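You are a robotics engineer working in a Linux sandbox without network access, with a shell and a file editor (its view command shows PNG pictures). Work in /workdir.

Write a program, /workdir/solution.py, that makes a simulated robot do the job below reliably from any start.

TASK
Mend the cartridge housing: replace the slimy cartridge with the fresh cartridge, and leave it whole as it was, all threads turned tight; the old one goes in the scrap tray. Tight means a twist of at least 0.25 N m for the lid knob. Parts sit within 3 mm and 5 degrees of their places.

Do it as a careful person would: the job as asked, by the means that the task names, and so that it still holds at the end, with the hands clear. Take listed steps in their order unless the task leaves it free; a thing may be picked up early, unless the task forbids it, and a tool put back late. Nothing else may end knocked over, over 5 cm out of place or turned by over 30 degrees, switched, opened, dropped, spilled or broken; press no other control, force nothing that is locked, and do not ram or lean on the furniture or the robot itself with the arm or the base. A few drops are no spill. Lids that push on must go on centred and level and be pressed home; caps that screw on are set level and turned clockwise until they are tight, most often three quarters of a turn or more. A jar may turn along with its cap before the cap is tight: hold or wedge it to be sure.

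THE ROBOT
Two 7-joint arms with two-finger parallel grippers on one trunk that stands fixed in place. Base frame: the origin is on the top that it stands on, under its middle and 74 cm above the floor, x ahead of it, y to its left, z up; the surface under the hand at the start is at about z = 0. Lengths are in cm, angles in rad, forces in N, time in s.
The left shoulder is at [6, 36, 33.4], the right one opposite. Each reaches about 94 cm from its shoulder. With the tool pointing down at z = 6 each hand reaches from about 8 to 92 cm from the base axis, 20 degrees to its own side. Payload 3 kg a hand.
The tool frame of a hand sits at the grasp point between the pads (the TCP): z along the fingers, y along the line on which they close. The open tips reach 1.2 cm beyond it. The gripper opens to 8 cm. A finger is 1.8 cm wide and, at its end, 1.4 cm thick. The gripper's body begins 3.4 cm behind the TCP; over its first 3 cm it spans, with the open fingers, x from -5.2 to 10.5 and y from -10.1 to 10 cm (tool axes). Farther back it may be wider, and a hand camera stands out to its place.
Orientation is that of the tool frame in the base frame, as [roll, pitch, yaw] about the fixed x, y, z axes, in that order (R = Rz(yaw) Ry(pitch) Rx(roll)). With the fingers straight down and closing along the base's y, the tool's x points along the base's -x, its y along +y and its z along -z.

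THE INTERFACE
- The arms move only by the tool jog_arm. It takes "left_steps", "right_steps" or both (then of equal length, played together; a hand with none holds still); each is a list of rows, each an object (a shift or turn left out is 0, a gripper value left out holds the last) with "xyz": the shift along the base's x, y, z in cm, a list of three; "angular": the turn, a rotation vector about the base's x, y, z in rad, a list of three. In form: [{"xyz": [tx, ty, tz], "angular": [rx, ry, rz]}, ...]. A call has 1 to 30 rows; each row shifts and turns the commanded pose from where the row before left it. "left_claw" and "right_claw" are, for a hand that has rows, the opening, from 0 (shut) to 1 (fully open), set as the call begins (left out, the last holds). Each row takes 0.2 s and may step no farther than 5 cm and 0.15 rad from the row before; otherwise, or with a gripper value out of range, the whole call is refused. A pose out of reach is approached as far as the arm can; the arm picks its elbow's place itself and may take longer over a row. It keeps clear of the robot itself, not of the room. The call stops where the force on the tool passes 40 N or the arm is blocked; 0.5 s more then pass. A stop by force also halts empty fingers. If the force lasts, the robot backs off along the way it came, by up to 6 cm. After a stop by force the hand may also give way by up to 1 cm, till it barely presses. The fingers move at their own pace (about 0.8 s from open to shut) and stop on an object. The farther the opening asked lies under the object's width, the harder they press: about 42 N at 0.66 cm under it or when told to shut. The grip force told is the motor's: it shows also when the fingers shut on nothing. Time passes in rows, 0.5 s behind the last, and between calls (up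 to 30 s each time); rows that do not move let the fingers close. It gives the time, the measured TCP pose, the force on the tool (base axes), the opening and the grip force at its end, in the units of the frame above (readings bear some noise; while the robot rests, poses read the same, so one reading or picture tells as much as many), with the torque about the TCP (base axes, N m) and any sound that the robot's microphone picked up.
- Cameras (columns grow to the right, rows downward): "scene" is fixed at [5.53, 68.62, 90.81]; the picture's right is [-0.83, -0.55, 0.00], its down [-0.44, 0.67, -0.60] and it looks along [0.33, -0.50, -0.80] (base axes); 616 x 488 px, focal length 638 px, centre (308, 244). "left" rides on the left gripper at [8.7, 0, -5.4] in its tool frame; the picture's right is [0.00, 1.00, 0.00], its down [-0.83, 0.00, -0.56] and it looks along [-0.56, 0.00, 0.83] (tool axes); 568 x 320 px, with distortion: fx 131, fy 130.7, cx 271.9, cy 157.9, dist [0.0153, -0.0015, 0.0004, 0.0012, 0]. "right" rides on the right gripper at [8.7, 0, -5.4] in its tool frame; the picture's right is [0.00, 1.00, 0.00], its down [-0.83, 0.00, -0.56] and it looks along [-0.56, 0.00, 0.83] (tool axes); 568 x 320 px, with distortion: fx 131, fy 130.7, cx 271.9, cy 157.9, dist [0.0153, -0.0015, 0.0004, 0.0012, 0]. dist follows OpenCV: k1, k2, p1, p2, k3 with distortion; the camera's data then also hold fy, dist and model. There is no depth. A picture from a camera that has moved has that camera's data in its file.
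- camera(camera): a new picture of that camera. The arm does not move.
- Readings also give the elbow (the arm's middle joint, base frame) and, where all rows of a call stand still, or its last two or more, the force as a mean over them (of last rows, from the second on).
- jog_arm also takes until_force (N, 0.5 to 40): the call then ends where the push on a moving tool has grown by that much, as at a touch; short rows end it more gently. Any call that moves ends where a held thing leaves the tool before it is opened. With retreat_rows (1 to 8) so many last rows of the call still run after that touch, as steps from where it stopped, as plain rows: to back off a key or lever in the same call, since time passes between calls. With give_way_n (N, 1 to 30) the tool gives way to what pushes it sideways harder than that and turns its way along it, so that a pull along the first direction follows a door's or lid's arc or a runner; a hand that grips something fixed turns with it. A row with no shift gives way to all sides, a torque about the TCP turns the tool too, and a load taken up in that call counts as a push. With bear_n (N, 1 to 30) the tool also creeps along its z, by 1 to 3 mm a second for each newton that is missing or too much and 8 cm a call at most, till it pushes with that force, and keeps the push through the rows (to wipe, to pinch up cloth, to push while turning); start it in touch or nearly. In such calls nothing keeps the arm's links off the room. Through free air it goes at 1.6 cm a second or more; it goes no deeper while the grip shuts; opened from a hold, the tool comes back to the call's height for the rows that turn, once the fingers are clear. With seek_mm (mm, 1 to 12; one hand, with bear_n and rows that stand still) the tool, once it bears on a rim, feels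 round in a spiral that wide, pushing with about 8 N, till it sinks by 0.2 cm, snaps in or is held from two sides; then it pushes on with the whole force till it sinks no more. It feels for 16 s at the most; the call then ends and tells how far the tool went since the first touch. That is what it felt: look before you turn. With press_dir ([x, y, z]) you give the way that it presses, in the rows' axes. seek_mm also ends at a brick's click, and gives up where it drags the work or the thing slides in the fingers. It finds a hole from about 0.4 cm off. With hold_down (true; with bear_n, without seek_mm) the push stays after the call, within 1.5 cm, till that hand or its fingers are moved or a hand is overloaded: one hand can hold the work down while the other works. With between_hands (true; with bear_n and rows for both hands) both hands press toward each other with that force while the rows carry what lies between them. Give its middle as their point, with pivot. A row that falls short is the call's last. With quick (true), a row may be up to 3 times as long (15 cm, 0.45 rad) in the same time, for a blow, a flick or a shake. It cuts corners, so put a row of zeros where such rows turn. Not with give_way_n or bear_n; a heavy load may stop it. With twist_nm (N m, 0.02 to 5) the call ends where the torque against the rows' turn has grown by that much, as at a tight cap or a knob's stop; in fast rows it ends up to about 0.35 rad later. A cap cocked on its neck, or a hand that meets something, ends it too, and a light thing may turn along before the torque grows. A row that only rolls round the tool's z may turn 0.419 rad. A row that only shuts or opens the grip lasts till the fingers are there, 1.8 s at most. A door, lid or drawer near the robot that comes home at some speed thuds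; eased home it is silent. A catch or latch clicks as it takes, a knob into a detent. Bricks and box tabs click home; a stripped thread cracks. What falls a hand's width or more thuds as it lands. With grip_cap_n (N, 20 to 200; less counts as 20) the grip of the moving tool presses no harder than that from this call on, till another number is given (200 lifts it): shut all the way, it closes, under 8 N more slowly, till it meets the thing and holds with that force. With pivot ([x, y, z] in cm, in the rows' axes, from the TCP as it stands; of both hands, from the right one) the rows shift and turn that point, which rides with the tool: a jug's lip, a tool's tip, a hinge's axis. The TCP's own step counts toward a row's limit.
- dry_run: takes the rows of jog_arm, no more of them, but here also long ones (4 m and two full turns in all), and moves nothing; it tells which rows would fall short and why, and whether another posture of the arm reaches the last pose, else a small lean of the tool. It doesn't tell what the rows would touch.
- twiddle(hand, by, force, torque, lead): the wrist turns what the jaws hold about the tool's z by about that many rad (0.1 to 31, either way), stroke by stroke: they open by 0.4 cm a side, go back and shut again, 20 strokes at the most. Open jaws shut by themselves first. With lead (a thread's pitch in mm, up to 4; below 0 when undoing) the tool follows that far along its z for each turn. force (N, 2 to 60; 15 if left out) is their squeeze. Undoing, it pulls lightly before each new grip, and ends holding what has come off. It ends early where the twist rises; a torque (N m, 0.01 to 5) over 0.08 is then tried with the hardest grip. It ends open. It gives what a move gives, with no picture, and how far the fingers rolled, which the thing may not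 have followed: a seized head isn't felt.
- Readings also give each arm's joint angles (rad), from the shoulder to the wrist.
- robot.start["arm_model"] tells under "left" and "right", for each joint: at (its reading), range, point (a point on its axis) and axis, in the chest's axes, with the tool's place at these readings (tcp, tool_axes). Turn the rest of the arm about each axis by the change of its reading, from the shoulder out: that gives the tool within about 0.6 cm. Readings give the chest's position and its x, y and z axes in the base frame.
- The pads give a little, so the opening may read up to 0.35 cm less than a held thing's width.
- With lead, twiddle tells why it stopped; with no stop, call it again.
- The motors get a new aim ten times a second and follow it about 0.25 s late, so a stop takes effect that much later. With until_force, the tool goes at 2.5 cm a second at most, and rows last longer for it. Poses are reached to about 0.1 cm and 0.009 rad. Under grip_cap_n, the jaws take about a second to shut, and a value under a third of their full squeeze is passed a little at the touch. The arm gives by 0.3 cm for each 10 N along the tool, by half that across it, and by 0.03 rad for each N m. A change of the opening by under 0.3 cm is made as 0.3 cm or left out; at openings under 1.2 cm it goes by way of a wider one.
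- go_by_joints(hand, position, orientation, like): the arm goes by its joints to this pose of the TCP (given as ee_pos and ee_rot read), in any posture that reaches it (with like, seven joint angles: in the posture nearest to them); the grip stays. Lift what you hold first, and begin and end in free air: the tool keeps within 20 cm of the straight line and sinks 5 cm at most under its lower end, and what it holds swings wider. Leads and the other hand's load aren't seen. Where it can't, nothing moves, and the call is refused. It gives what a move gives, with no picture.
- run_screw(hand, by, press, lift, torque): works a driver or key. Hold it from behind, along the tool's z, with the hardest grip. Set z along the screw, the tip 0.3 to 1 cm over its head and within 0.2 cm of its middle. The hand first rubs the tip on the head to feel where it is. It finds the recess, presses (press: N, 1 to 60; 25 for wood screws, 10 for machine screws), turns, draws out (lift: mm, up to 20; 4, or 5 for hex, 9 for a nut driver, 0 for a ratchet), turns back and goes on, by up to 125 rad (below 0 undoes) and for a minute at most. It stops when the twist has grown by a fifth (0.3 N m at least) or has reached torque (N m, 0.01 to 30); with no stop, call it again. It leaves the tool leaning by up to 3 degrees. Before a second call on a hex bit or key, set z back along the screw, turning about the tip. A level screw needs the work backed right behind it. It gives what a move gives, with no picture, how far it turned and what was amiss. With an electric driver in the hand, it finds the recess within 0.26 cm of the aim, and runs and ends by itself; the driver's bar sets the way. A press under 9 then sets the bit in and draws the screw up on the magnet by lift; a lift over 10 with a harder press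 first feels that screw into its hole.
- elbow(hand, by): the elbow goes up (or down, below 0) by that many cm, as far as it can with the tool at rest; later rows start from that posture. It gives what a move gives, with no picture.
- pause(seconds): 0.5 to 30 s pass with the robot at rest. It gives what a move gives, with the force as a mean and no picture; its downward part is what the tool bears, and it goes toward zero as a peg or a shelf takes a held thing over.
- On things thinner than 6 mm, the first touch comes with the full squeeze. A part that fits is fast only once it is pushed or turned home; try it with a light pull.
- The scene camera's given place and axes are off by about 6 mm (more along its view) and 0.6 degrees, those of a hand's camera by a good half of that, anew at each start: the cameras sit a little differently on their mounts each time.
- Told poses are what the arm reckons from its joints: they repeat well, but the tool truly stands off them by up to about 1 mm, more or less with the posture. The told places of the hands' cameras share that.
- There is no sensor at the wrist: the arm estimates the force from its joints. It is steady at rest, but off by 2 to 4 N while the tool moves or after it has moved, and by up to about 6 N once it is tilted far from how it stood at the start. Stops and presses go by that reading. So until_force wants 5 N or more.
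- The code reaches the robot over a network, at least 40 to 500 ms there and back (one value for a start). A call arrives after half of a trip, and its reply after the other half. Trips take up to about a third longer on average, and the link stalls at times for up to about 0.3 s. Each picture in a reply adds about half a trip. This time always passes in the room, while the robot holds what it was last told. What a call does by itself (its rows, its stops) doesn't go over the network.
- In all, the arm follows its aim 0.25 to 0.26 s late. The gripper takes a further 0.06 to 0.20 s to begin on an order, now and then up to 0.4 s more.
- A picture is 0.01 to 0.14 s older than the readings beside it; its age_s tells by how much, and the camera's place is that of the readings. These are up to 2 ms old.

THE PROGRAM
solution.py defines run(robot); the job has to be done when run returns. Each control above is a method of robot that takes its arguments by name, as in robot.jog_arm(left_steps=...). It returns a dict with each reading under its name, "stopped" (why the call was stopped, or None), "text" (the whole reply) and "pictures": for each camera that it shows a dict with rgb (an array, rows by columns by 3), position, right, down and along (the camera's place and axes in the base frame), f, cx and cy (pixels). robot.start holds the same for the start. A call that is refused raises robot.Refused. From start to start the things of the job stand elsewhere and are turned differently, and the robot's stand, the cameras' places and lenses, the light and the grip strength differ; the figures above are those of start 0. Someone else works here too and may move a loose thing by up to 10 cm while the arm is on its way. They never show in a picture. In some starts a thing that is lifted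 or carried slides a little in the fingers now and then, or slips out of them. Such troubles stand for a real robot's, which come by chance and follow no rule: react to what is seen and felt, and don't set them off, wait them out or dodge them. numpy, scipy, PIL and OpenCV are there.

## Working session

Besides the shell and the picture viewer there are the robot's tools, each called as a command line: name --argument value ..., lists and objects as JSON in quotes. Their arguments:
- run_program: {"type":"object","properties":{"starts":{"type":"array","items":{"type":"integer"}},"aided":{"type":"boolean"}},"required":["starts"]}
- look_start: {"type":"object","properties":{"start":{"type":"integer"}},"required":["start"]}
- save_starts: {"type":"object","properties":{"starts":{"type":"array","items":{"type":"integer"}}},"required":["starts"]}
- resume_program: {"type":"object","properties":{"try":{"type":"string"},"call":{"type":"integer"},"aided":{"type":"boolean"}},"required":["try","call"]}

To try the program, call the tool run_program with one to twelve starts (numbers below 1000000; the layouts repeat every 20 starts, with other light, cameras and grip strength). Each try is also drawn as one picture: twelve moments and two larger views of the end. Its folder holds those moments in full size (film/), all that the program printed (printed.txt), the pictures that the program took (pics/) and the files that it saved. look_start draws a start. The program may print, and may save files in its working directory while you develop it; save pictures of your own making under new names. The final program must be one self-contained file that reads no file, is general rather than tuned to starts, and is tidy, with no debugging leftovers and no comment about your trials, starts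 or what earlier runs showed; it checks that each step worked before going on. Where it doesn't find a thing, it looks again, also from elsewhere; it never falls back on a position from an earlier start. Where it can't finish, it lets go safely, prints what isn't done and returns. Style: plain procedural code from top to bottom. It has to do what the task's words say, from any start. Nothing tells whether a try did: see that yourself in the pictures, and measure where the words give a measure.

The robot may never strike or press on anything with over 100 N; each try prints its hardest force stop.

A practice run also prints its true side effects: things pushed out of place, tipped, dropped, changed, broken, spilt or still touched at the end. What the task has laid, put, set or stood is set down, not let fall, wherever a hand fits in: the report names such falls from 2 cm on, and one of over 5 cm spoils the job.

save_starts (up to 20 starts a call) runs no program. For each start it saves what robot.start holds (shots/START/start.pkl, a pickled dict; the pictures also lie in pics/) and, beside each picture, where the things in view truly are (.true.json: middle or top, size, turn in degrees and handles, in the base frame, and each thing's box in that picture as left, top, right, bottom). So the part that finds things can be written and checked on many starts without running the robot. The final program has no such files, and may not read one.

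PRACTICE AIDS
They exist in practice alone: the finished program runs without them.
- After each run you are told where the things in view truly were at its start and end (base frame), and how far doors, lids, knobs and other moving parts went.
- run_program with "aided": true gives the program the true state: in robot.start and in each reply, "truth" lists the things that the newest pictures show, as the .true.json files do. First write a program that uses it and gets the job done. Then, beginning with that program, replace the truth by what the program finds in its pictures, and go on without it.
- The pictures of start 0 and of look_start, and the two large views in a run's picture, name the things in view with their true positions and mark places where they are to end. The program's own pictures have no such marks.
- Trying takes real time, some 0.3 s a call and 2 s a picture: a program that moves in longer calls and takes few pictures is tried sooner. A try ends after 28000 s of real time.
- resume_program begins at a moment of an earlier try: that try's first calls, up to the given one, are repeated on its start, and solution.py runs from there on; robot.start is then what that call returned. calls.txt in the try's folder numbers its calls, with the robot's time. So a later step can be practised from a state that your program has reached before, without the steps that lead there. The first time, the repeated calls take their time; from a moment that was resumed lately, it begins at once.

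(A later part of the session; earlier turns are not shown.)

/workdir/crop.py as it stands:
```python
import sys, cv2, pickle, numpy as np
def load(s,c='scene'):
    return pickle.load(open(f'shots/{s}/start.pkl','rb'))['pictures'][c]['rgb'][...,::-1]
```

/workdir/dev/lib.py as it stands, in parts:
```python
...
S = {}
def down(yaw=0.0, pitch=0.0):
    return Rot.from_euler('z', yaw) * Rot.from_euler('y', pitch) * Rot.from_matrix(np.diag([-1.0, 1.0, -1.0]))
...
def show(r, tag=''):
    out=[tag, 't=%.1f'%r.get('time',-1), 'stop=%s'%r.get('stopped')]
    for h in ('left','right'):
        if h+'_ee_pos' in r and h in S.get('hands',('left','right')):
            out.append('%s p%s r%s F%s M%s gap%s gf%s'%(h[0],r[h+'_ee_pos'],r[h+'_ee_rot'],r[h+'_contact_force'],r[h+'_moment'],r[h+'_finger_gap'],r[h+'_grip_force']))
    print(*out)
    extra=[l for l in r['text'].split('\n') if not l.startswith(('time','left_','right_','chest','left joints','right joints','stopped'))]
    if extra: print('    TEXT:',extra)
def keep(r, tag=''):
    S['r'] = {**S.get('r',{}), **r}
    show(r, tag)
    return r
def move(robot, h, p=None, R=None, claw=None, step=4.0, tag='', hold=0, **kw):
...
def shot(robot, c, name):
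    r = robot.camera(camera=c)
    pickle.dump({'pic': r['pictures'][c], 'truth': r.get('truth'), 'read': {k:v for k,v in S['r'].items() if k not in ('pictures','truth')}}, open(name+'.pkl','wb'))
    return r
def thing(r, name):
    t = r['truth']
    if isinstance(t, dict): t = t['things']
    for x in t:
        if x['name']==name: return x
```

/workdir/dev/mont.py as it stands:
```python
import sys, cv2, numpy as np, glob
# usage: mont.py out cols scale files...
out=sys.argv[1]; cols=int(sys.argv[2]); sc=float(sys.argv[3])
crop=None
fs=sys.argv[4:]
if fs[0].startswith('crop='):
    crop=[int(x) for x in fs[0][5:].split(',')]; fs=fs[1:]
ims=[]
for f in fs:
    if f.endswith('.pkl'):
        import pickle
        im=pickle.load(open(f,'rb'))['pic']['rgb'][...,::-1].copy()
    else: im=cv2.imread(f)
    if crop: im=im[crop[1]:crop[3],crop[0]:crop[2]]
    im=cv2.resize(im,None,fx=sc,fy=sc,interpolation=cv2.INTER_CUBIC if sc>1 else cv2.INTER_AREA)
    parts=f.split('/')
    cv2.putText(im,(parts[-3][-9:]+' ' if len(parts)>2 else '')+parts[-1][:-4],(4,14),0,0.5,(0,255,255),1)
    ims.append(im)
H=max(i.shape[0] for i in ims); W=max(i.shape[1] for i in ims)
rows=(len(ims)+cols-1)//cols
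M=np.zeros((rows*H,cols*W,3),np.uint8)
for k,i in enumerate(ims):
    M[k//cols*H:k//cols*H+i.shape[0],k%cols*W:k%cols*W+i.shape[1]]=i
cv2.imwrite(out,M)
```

```bash
cd /workdir; cat > dev/e5.py <<'EOF'
def run(robot):
    S['hands']=('left',)
    h='left'
    keep(robot.pause(seconds=0.5),'start')
    res=[]
    # heights with shut fingers
    move(robot,h,[41.2,10,24],down(0),claw=0)
    for name,xy,z0,z1 in (('rim',[41.2,10],16,13),('rim_in',[40.2,10],16,13),('cap',[38.7,10],16,12.5)):
        move(robot,h,xy+[z0],down(0),step=2)
        r=move(robot,h,xy+[z1],down(0),step=0.15,until_force=5)
        res.append((name,r['left_ee_pos'],bool(r['stopped']),r['left_contact_force']))
        move(robot,h,xy+[z0],down(0),step=2)
    move(robot,h,[41.2,10,30],down(0),claw=1)
    # look at the left hand with the right
    move(robot,h,[45,0,30],down(np.pi/2*0))
    move(robot,'right',[40,-28,34],down(np.pi/2,0)*Rot.from_euler('y',-0.6))
    shot(robot,'right','a')
    move(robot,h,[45,0,30],down(-np.pi/2))
    shot(robot,'right','b')
    shot(robot,'scene','c')
    move(robot,h,[45,0,30],down(np.pi/2))
    shot(robot,'right','d')
    shot(robot,'scene','e')
    for x in res: print('RES',x)
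EOF
cat dev/lib.py dev/e5.py > solution.py
```

```text
(no output)
```

resume_program --try "runs/005_start0" --call 45 --aided true

```text
start 0: the program ran to its end; ended at 227 s after 21 calls; force stops 0; side effects: none; picture: runs/007_start0/film.png
truly, at the start (base frame, cm): fresh cartridge middle [24.7, -15.4, 6.3], turned 170.0 degrees; housing lid middle [35.0, 10.0, 15.6], turned -90.0 degrees; lid knob middle [35.0, 10.0, 19.9], turned -90.0 degrees; scrap top [37.7, 37.7, 0.4], turned -98.0 degrees; leaflet middle [60.5, 34.2, 13.3], turned -85.0 degrees; scrap tray middle [37.7, 37.7, 1.5], turned -98.0 degrees; housing tank middle [35.0, 10.0, 9.9], turned -90.0 degrees
truly, at the end (base frame, cm): fresh cartridge middle [24.7, -15.4, 6.3], turned 170.0 degrees; housing lid middle [57.9, -4.0, 2.9], turned -90.0 degrees; lid knob middle [45.1, -7.9, 1.4], turned -90.0 degrees; slimy cartridge middle [35.0, 10.0, 8.3], turned -90.0 degrees; scrap top [37.7, 37.7, 0.4], turned -98.0 degrees; housing tank middle [35.0, 10.0, 9.9], turned -90.0 degrees; leaflet middle [60.5, 34.2, 13.3], turned -85.0 degrees
e l p[41.16, 10.02, 24.01] r[-3.14, 0.004, 3.14] F[-0.9, -0.1, -0.1] M[-0.22, -0.17, -0.13] gap0.0 gf32.4
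move t=194.6 stop=None l p[41.2, 9.99, 16.01] r[3.14, -0.002, 3.14] F[1.5, 0.0, 1.3] M[-0.12, -0.07, -0.26] gap0.0 gf32.1
move t=197.3 stop=stopped in row 11 (left hand): the force on the tool changed by as much as was asked; the commanded pose now lies on the row's line, as far along as the tool got l p[41.18, 10.0, 14.78] r[-3.142, -0.002, 3.14] F[-0.7, -0.3, 0.5] M[-0.06, -0.13, -0.02] gap0.0 gf32.9
move t=198.2 stop=None l p[41.18, 9.99, 15.99] r[-3.142, -0.002, 3.14] F[0.9, 1.1, 0.0] M[-0.31, 0.1, -0.19] gap0.0 gf32.3
move t=199.0 stop=None l p[40.24, 9.99, 15.95] r[-3.142, -0.002, 3.14] F[0.7, 0.0, 1.1] M[0.05, 0.08, -0.22] gap0.0 gf32.1
move t=201.6 stop=stopped in row 10 (left hand): the force on the tool changed by as much as was asked; the commanded pose now lies on the row's line, as far along as the tool got l p[40.23, 10.05, 14.75] r[-3.142, -0.002, 3.14] F[0.0, 1.4, 1.1] M[-0.24, 0.09, -0.09] gap0.0 gf32.4
move t=202.4 stop=None l p[40.2, 9.93, 15.97] r[3.138, 0.005, -3.137] F[0.6, -0.1, 1.7] M[-0.02, -0.11, -0.2] gap0.0 gf32.4
move t=203.2 stop=None l p[38.69, 10.09, 15.99] r[-3.138, -0.002, -3.136] F[0.1, 0.5, 0.3] M[0.04, -0.09, -0.22] gap0.0 gf32.4
move t=207.4 stop=stopped in row 18 (left hand): the force on the tool changed by as much as was asked; the commanded pose now lies on the row's line, as far along as the tool got l p[38.71, 9.96, 13.74] r[-3.138, -0.003, 3.138] F[0.8, -0.3, 1.7] M[0.12, -0.04, -0.08] gap0.0 gf32.1
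move t=208.4 stop=None l p[38.72, 10.05, 15.96] r[3.14, 0.005, 3.138] F[1.9, 0.5, -0.8] M[0.02, 0.14, -0.24] gap0.0 gf32.0
move t=209.9 stop=None l p[41.16, 10.0, 30.03] r[-3.14, 0.0, -3.138] F[2.7, -0.5, -0.8] M[-0.01, 0.18, -0.05] gap7.97 gf0.2
move t=211.1 stop=None l p[45.07, -0.0, 29.94] r[3.14, -0.003, -3.138] F[0.9, 0.5, 1.0] M[-0.21, 0.13, -0.26] gap7.97 gf0.0
move t=214.9 stop=None l p[45.06, 0.05, 29.94] r[-3.14, -0.002, -3.138] F[0.9, 0.6, 1.4] M[-0.14, 0.09, -0.3] gap7.97 gf0.0
move t=218.2 stop=None l p[44.93, 0.05, 29.95] r[3.138, -0.002, 1.565] F[0.6, -0.2, -0.4] M[-0.03, 0.06, -0.14] gap7.97 gf0.0
move t=226.3 stop=None l p[44.94, 0.04, 29.99] r[-3.141, 0.003, -1.567] F[0.8, -0.4, -0.9] M[-0.09, -0.07, -0.2] gap7.97 gf0.1
RES ('rim', [41.18, 10.0, 14.78], True, [-0.7, -0.3, 0.5])
RES ('rim_in', [40.23, 10.05, 14.75], True, [0.0, 1.4, 1.1])
RES ('cap', [38.71, 9.96, 13.74], True, [0.8, -0.3, 1.7])
```

```bash
cd /workdir; python3 dev/mont.py pics/v.png 2 1.6 runs/007_start0/[abdce].pkl
```

```text
(no output)
```

View /workdir/pics/v.png

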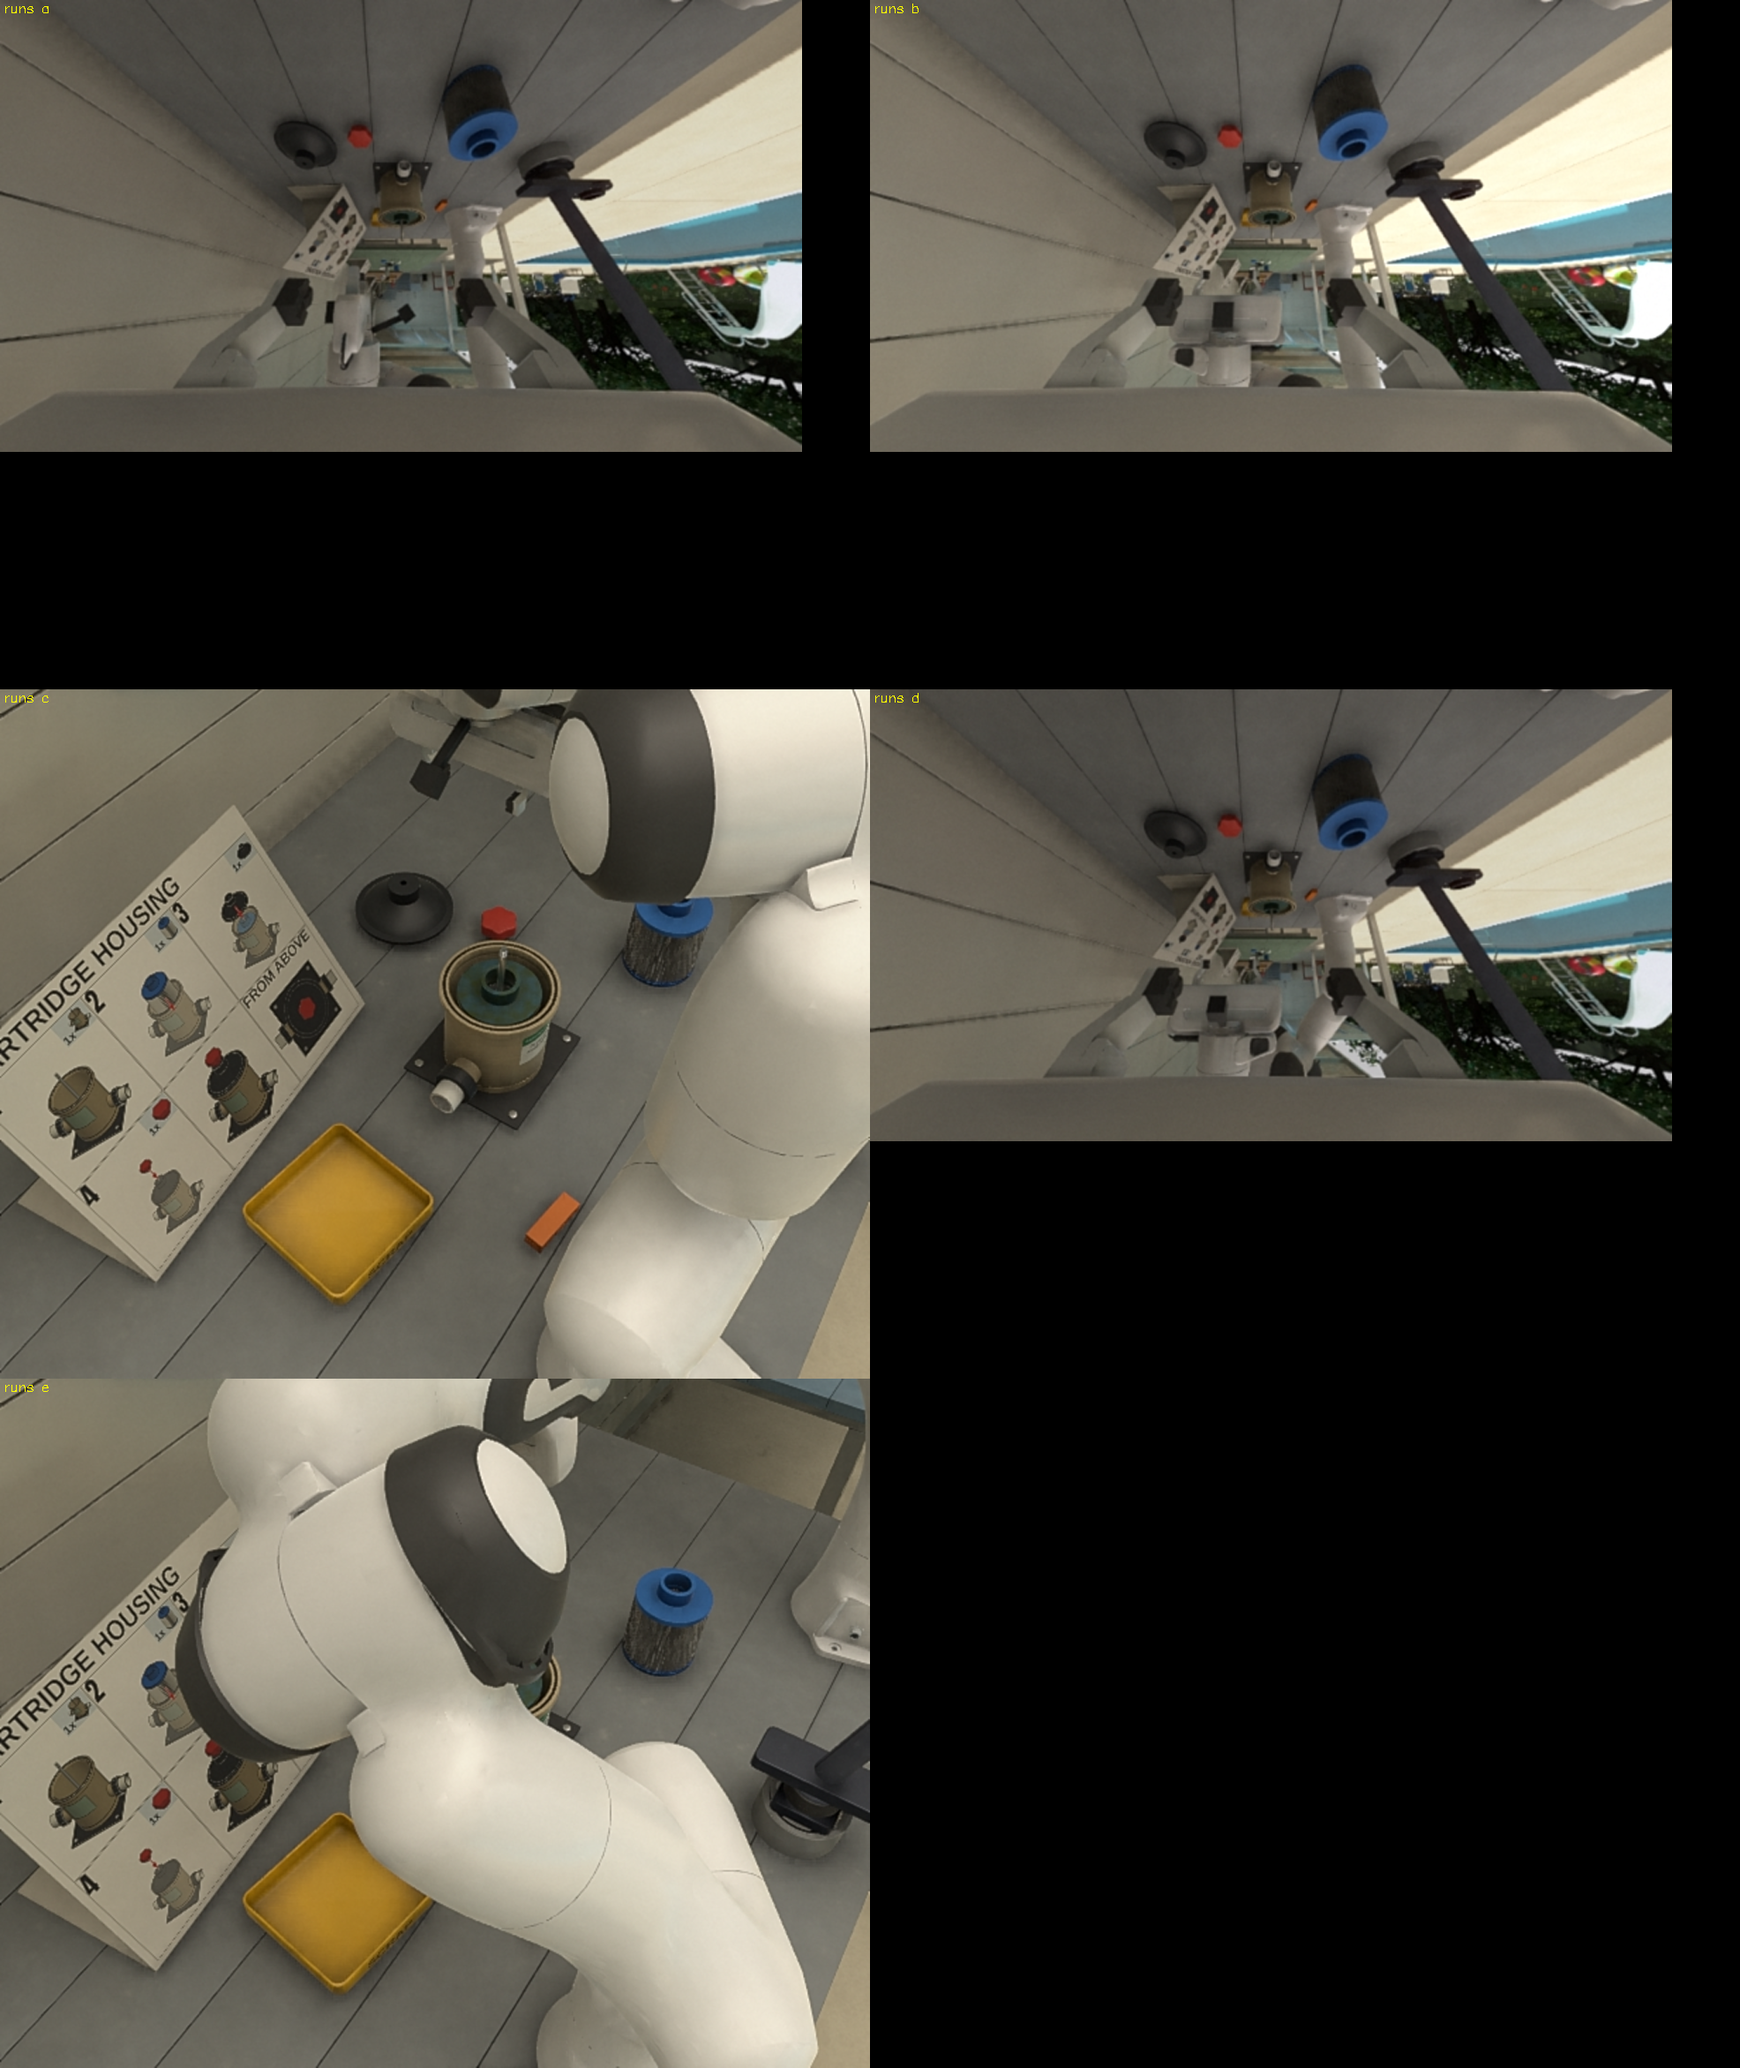

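```bash
cd /workdir; python3 dev/mont.py pics/v.png 3 6 crop=200,180,310,285 runs/007_start0/[abd].pkl; python3 - <<'EOF'
from crop import *
b=[load(1)[30:190,120:280],load(13)[0:160,110:270],load(7)[0:160,140:300],load(10)[100:260,420:580],load(2)[130:290,340:500],load(14)[20:180,456:616]]
b=[cv2.resize(i,(560,560),interpolation=cv2.INTER_CUBIC) for i in b]
cv2.imwrite('pics/v2.png',np.vstack([np.hstack(b[:3]),np.hstack(b[3:])]))
EOF
```

```text
(no output)
```

View /workdir/pics/v.png

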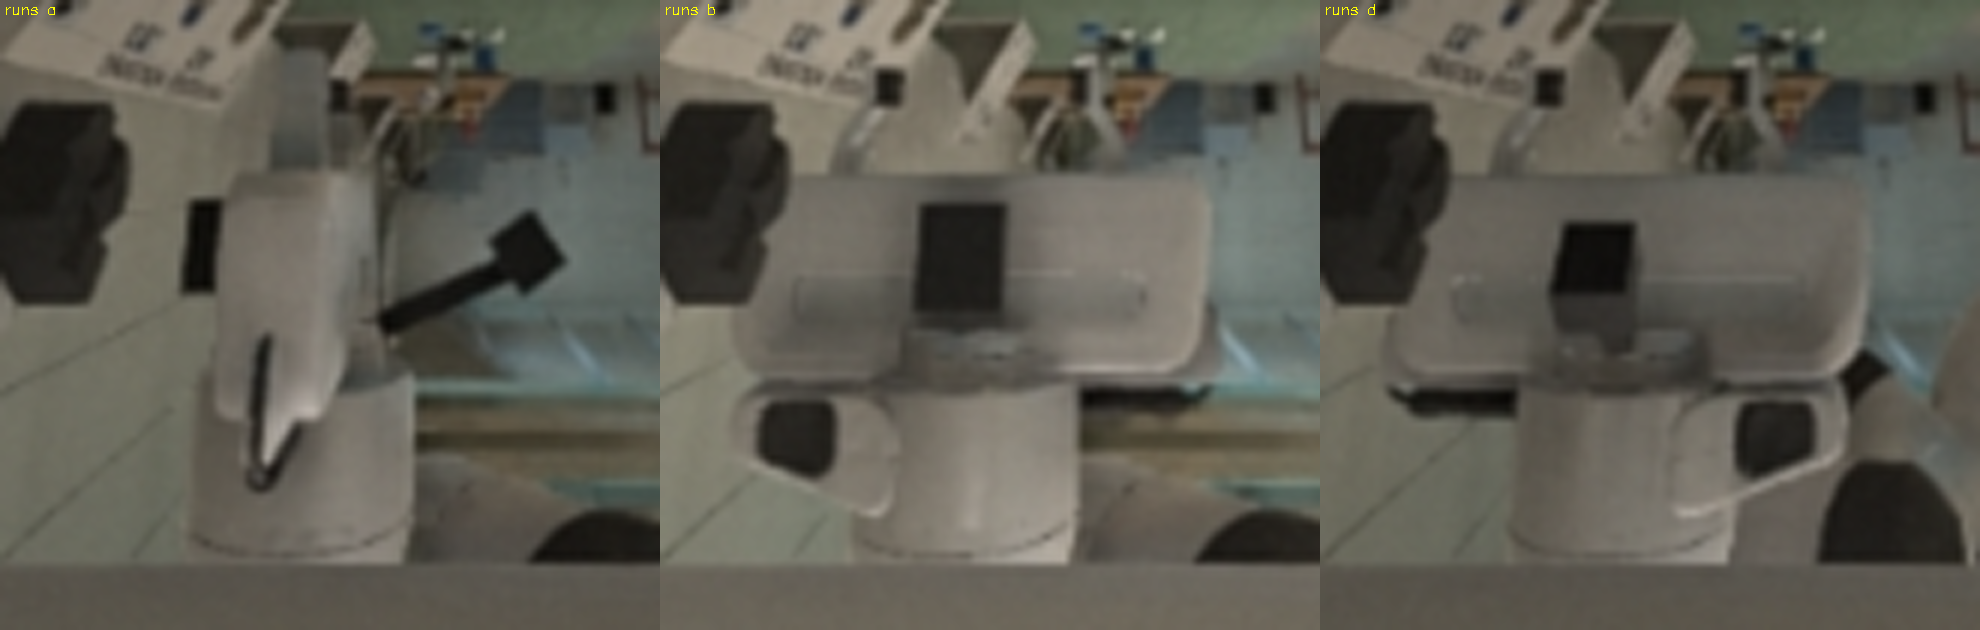

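View /workdir/pics/v2.png

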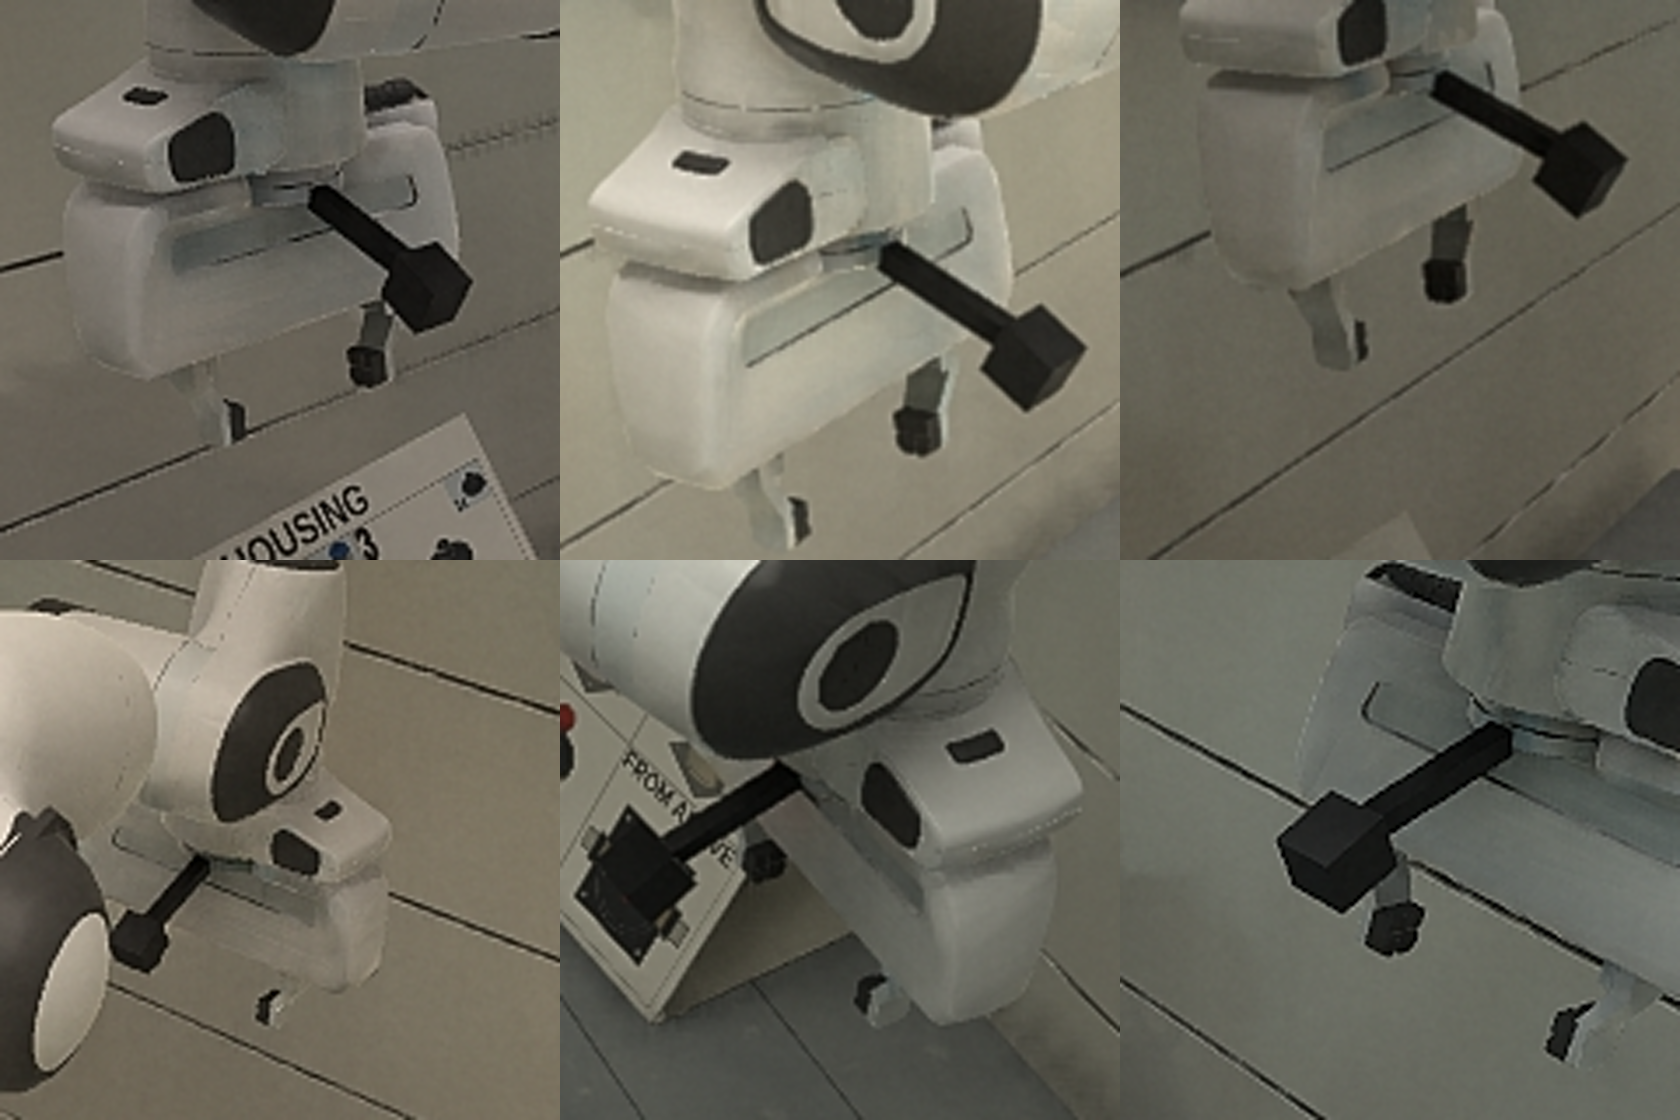

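```bash
cd /workdir; sed -i "s/r\[h+'_grip_force'\]))/r[h+'_grip_force'])+(' q%s'%r[h+'_joint angles'] if S.get('q') else ''))/" dev/lib.py
cat > dev/e6.py <<'EOF'
def run(robot):
    S['hands']=('left',); S['q']=1
    h='left'
    keep(robot.pause(seconds=0.5),'start')
    yaw=np.radians(-55); R=down(yaw,np.radians(41)); u=np.array([np.cos(yaw),np.sin(yaw),0])
    c=np.array([35,10,0.])
    move(robot,h,c+[0,0,25]+0.1*u,R,claw=0.75)
    shot(robot,h,'a')
    move(robot,h,c+[0,0,16]+0.5*u,R,step=2,until_force=6)
    move(robot,h,c+[0,0,14.15]+0.1*u,R,step=0.3,until_force=6)
    shot(robot,h,'b')
    shot(robot,'scene','b2')
    move(robot,h,claw=0,hold=3,grip_cap_n=200)
    r=shot(robot,h,'c'); print(thing(r,'slimy cartridge'))
    for z in (14.5,15,16,18):
        r=move(robot,h,c+[0,0,z]+0.1*u,R,step=0.3); print(thing(r,'slimy cartridge'))
    r=move(robot,h,c+[0,0,34]+0.1*u,R,step=1.5); print(thing(r,'slimy cartridge'))
    r=shot(robot,h,'d'); print(thing(r,'slimy cartridge'))
    shot(robot,'scene','d2')
    R=down(np.radians(-20),np.radians(41))
    move(robot,h,[37.7,37.7,34],R,step=3)
    move(robot,h,[37.7,37.7,14],R,step=3)
    r=shot(robot,h,'e'); print(thing(r,'slimy cartridge'))
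    move(robot,h,[37.7,37.7,12],R,step=0.2,until_force=6)
    shot(robot,'scene','e2')
    move(robot,h,claw=0.9,hold=3)
    move(robot,h,[37.7,37.7,25],R,step=3)
    r=shot(robot,h,'f'); print(thing(r,'slimy cartridge'))
    move(robot,h,[43,10,30],down(0))
    r=shot(robot,h,'g')
    move(robot,h,[42,10,22],down(0))
    r=shot(robot,h,'h')
    move(robot,h,[39,10,22],down(0))
    r=shot(robot,h,'i')
    move(robot,h,[39,10,35],down(0))
    move(robot,h,[30,50,45],down(0))
    r=shot(robot,'scene','j')
EOF
cat dev/lib.py dev/e6.py > solution.py
```

```text
(no output)
```

resume_program --try "runs/005_start0" --call 45 --aided true

```text
start 0: the program ran to its end; ended at 231 s after 33 calls; force stops 0; side effects: none; picture: runs/008_start0/film.png
truly, at the start (base frame, cm): fresh cartridge middle [24.7, -15.4, 6.3], turned 170.0 degrees; housing lid middle [35.0, 10.0, 15.6], turned -90.0 degrees; lid knob middle [35.0, 10.0, 19.9], turned -90.0 degrees; scrap top [37.7, 37.7, 0.4], turned -98.0 degrees; leaflet middle [60.5, 34.2, 13.3], turned -85.0 degrees; scrap tray middle [37.7, 37.7, 1.5], turned -98.0 degrees; housing tank middle [35.0, 10.0, 9.9], turned -90.0 degrees
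truly, at the end (base frame, cm): fresh cartridge middle [24.7, -15.4, 6.3], turned 170.0 degrees; housing lid middle [57.9, -4.0, 2.9], turned -90.0 degrees; lid knob middle [45.1, -7.9, 1.4], turned -90.0 degrees; slimy cartridge middle [37.6, 37.8, 6.7], turned -55.0 degrees; scrap top [37.7, 37.7, 0.4], turned -98.0 degrees
0.099, 1.805, -0.175]
{'name': 'slimy cartridge', 'centre': [34.9, 10.1, 28.0], 'size': [9.6, 9.6, 12.5], 'yaw': -90.0, 'tilt': 1, 'foot_top_z': [21.7, 34.4]}
{'name': 'slimy cartridge', 'centre': [35.0, 10.1, 28.0], 'size': [9.6, 9.6, 12.5], 'yaw': -90.0, 'tilt': 1, 'foot_top_z': [21.7, 34.4]}
move t=213.6 stop=None l p[37.76, 37.73, 34.1] r[3.14, -0.719, 2.796] F[2.7, -1.2, -3.4] M[0.14, 0.11, -0.32] gap4.14 gf37.9 q[-0.218, -0.262, 0.272, 2.314, -0.148, 1.766, -0.304]
move t=215.8 stop=None l p[37.65, 37.7, 13.95] r[-3.138, -0.712, 2.789] F[2.7, -0.9, -2.1] M[0.11, 0.05, -0.13] gap4.14 gf37.6 q[-0.213, 0.094, 0.264, 2.515, -0.225, 1.237, -0.141]
{'name': 'slimy cartridge', 'centre': [37.6, 37.7, 8.1], 'size': [9.6, 9.6, 12.5], 'yaw': -55.0, 'tilt': 1, 'foot_top_z': [1.7, 14.4]}
move t=218.4 stop=stopped in row 9 (left hand): the force on the tool changed by as much as was asked; the commanded pose now lies on the row's line, as far along as the tool got l p[37.71, 37.69, 12.59] r[3.138, -0.719, 2.795] F[2.1, -1.0, -3.3] M[0.1, 0.0, -0.26] gap4.14 gf37.5 q[-0.209, 0.136, 0.258, 2.51, -0.243, 1.211, -0.12]
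move t=220.4 stop=None l p[37.71, 37.7, 12.58] r[3.138, -0.719, 2.795] F[2.0, -1.0, -1.5] M[0.1, -0.01, -0.25] gap7.24 gf0.0 q[-0.209, 0.136, 0.258, 2.51, -0.243, 1.211, -0.12]
move t=222.0 stop=None l p[37.69, 37.67, 25.06] r[3.138, -0.712, 2.792] F[2.6, 0.1, -1.9] M[0.03, 0.12, -0.07] gap7.24 gf0.0 q[-0.195, -0.148, 0.258, 2.447, -0.161, 1.525, -0.239]
{'name': 'slimy cartridge', 'centre': [37.6, 37.8, 6.7], 'size': [9.6, 9.6, 12.5], 'yaw': -55.0, 'tilt': 0, 'foot_top_z': [0.4, 12.9]}
move t=224.5 stop=None l p[43.0, 9.93, 29.95] r[-3.136, -0.003, -3.141] F[2.5, 0.5, 0.7] M[-0.08, 0.23, -0.25] gap7.24 gf0.0 q[0.03, -0.29, 0.562, 2.426, 0.194, 0.972, 0.463]
move t=225.8 stop=None l p[42.04, 10.12, 22.06] r[-3.138, 0.005, -3.14] F[0.4, -0.7, -0.3] M[-0.09, -0.01, -0.21] gap7.24 gf0.1 q[0.023, -0.171, 0.607, 2.552, 0.147, 0.73, 0.517]
move t=226.8 stop=None l p[38.97, 10.0, 21.94] r[3.138, 0.002, 3.141] F[2.1, 0.4, 0.4] M[0.16, 0.23, -0.1] gap7.24 gf0.1 q[0.07, -0.25, 0.616, 2.621, 0.208, 0.737, 0.517]
move t=228.4 stop=None l p[39.0, 9.94, 34.99] r[3.138, -0.005, -3.141] F[1.5, -0.7, 0.2] M[-0.16, 0.16, -0.25] gap7.24 gf0.1 q[0.068, -0.466, 0.545, 2.429, 0.26, 1.138, 0.452]
move t=231.2 stop=None l p[29.99, 49.99, 44.93] r[-3.136, -0.002, 3.138] F[0.2, 0.0, 0.7] M[-0.05, -0.05, -0.1] gap7.24 gf0.0 q[-0.182, -0.934, -0.227, 2.522, -0.178, 1.546, -0.316]
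```

```bash
cd /workdir; cut -c1-330 runs/008_start0/printed.txt | sed 's/stopped in row \([0-9]*\).*tool got/TOUCH \1/' ; python3 dev/mont.py pics/v.png 3 1.15 runs/008_start0/[abcdefghi].pkl;  python3 dev/mont.py pics/v2.png 2 1.4 runs/008_start0/[bde]2.pkl runs/008_start0/j.pkl
```

```text
start t=191.4 stop=None l p[35.06, 9.91, 27.94] r[-3.14, 0.002, -3.141] F[0.8, 0.1, 0.9] M[0.08, 0.03, -0.2] gap7.97 gf0.0 q[0.12, -0.499, 0.607, 2.635, 0.342, 0.953, 0.464]
move t=193.8 stop=None l p[35.07, 9.89, 25.01] r[3.14, -0.714, 2.181] F[1.5, 0.3, 0.6] M[-0.11, -0.22, 0.05] gap5.98 gf0.0 q[0.152, 0.098, 0.649, 2.176, -0.15, 1.599, -0.087]
move t=198.2 stop=None l p[35.22, 9.67, 15.98] r[-3.141, -0.714, 2.18] F[1.7, 0.5, -0.4] M[-0.22, -0.04, -0.04] gap5.98 gf0.0 q[0.185, 0.291, 0.614, 2.22, -0.248, 1.41, 0.012]
move t=200.2 stop=None l p[35.07, 9.89, 14.18] r[-3.141, -0.714, 2.18] F[1.8, 0.4, 1.6] M[-0.09, -0.17, 0.12] gap5.98 gf0.1 q[0.192, 0.326, 0.602, 2.234, -0.269, 1.372, 0.031]
move t=202.2 stop=None l p[35.05, 9.92, 14.18] r[-3.138, -0.721, 2.176] F[1.7, 1.3, 0.7] M[-0.28, 0.04, 0.0] gap4.16 gf38.1 q[0.194, 0.332, 0.602, 2.229, -0.269, 1.379, 0.03]
{'name': 'slimy cartridge', 'centre': [34.9, 10.0, 8.3], 'size': [9.6, 9.6, 12.5], 'yaw': -90.0, 'tilt': 0, 'foot_top_z': [2.0, 14.5]}
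move t=203.4 stop=None l p[35.03, 9.93, 14.45] r[-3.138, -0.712, 2.185] F[1.7, 0.9, -2.2] M[-0.04, -0.03, -0.01] gap4.15 gf38.2 q[0.188, 0.318, 0.604, 2.236, -0.258, 1.374, 0.028]
{'name': 'slimy cartridge', 'centre': [35.0, 10.0, 8.5], 'size': [9.6, 9.6, 12.5], 'yaw': -90.0, 'tilt': 0, 'foot_top_z': [2.2, 14.8]}
move t=204.4 stop=None l p[35.08, 9.9, 15.06] r[3.14, -0.712, 2.18] F[-0.2, -0.1, -2.7] M[-0.02, 0.19, -0.27] gap4.16 gf38.6 q[0.188, 0.304, 0.607, 2.234, -0.258, 1.386, 0.021]
{'name': 'slimy cartridge', 'centre': [35.0, 10.0, 9.1], 'size': [9.6, 9.6, 12.5], 'yaw': -90.0, 'tilt': 1, 'foot_top_z': [2.8, 15.5]}
move t=205.8 stop=None l p[35.09, 9.89, 15.95] r[3.138, -0.721, 2.182] F[1.2, -1.1, -2.3] M[0.09, -0.06, -0.08] gap4.15 gf37.6 q[0.188, 0.288, 0.611, 2.227, -0.25, 1.412, 0.014]
{'name': 'slimy cartridge', 'centre': [35.0, 10.0, 10.0], 'size': [9.6, 9.6, 12.5], 'yaw': -90.0, 'tilt': 0, 'foot_top_z': [3.8, 16.3]}
move t=207.9 stop=None l p[35.1, 9.85, 18.02] r[3.136, -0.719, 2.191] F[1.7, 0.2, -3.1] M[0.04, -0.07, -0.08] gap4.14 gf38.1 q[0.182, 0.243, 0.618, 2.218, -0.22, 1.456, -0.005]
{'name': 'slimy cartridge', 'centre': [35.0, 10.0, 12.1], 'size': [9.6, 9.6, 12.5], 'yaw': -90.0, 'tilt': 0, 'foot_top_z': [5.8, 18.4]}
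move t=210.7 stop=None l p[35.01, 10.05, 33.94] r[-3.135, -0.709, 2.173] F[2.2, -0.6, -2.3] M[0.03, -0.12, -0.01] gap4.14 gf37.0 q[0.164, -0.033, 0.621, 2.065, -0.099, 1.805, -0.175]
{'name': 'slimy cartridge', 'centre': [34.9, 10.1, 28.0], 'size': [9.6, 9.6, 12.5], 'yaw': -90.0, 'tilt': 1, 'foot_top_z': [21.7, 34.4]}
{'name': 'slimy cartridge', 'centre': [35.0, 10.1, 28.0], 'size': [9.6, 9.6, 12.5], 'yaw': -90.0, 'tilt': 1, 'foot_top_z': [21.7, 34.4]}
move t=213.6 stop=None l p[37.76, 37.73, 34.1] r[3.14, -0.719, 2.796] F[2.7, -1.2, -3.4] M[0.14, 0.11, -0.32] gap4.14 gf37.9 q[-0.218, -0.262, 0.272, 2.314, -0.148, 1.766, -0.304]
move t=215.8 stop=None l p[37.65, 37.7, 13.95] r[-3.138, -0.712, 2.789] F[2.7, -0.9, -2.1] M[0.11, 0.05, -0.13] gap4.14 gf37.6 q[-0.213, 0.094, 0.264, 2.515, -0.225, 1.237, -0.141]
{'name': 'slimy cartridge', 'centre': [37.6, 37.7, 8.1], 'size': [9.6, 9.6, 12.5], 'yaw': -55.0, 'tilt': 1, 'foot_top_z': [1.7, 14.4]}
move t=218.4 stop=TOUCH 9 l p[37.71, 37.69, 12.59] r[3.138, -0.719, 2.795] F[2.1, -1.0, -3.3] M[0.1, 0.0, -0.26] gap4.14 gf37.5 q[-0.209, 0.136, 0.258, 2.51, -0.243, 1.211, -0.1
move t=220.4 stop=None l p[37.71, 37.7, 12.58] r[3.138, -0.719, 2.795] F[2.0, -1.0, -1.5] M[0.1, -0.01, -0.25] gap7.24 gf0.0 q[-0.209, 0.136, 0.258, 2.51, -0.243, 1.211, -0.12]
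move t=222.0 stop=None l p[37.69, 37.67, 25.06] r[3.138, -0.712, 2.792] F[2.6, 0.1, -1.9] M[0.03, 0.12, -0.07] gap7.24 gf0.0 q[-0.195, -0.148, 0.258, 2.447, -0.161, 1.525, -0.239]
{'name': 'slimy cartridge', 'centre': [37.6, 37.8, 6.7], 'size': [9.6, 9.6, 12.5], 'yaw': -55.0, 'tilt': 0, 'foot_top_z': [0.4, 12.9]}
move t=224.5 stop=None l p[43.0, 9.93, 29.95] r[-3.136, -0.003, -3.141] F[2.5, 0.5, 0.7] M[-0.08, 0.23, -0.25] gap7.24 gf0.0 q[0.03, -0.29, 0.562, 2.426, 0.194, 0.972, 0.463]
move t=225.8 stop=None l p[42.04, 10.12, 22.06] r[-3.138, 0.005, -3.14] F[0.4, -0.7, -0.3] M[-0.09, -0.01, -0.21] gap7.24 gf0.1 q[0.023, -0.171, 0.607, 2.552, 0.147, 0.73, 0.517]
move t=226.8 stop=None l p[38.97, 10.0, 21.94] r[3.138, 0.002, 3.141] F[2.1, 0.4, 0.4] M[0.16, 0.23, -0.1] gap7.24 gf0.1 q[0.07, -0.25, 0.616, 2.621, 0.208, 0.737, 0.517]
move t=228.4 stop=None l p[39.0, 9.94, 34.99] r[3.138, -0.005, -3.141] F[1.5, -0.7, 0.2] M[-0.16, 0.16, -0.25] gap7.24 gf0.1 q[0.068, -0.466, 0.545, 2.429, 0.26, 1.138, 0.452]
move t=231.2 stop=None l p[29.99, 49.99, 44.93] r[-3.136, -0.002, 3.138] F[0.2, 0.0, 0.7] M[-0.05, -0.05, -0.1] gap7.24 gf0.0 q[-0.182, -0.934, -0.227, 2.522, -0.178, 1.546, -0.316]
```

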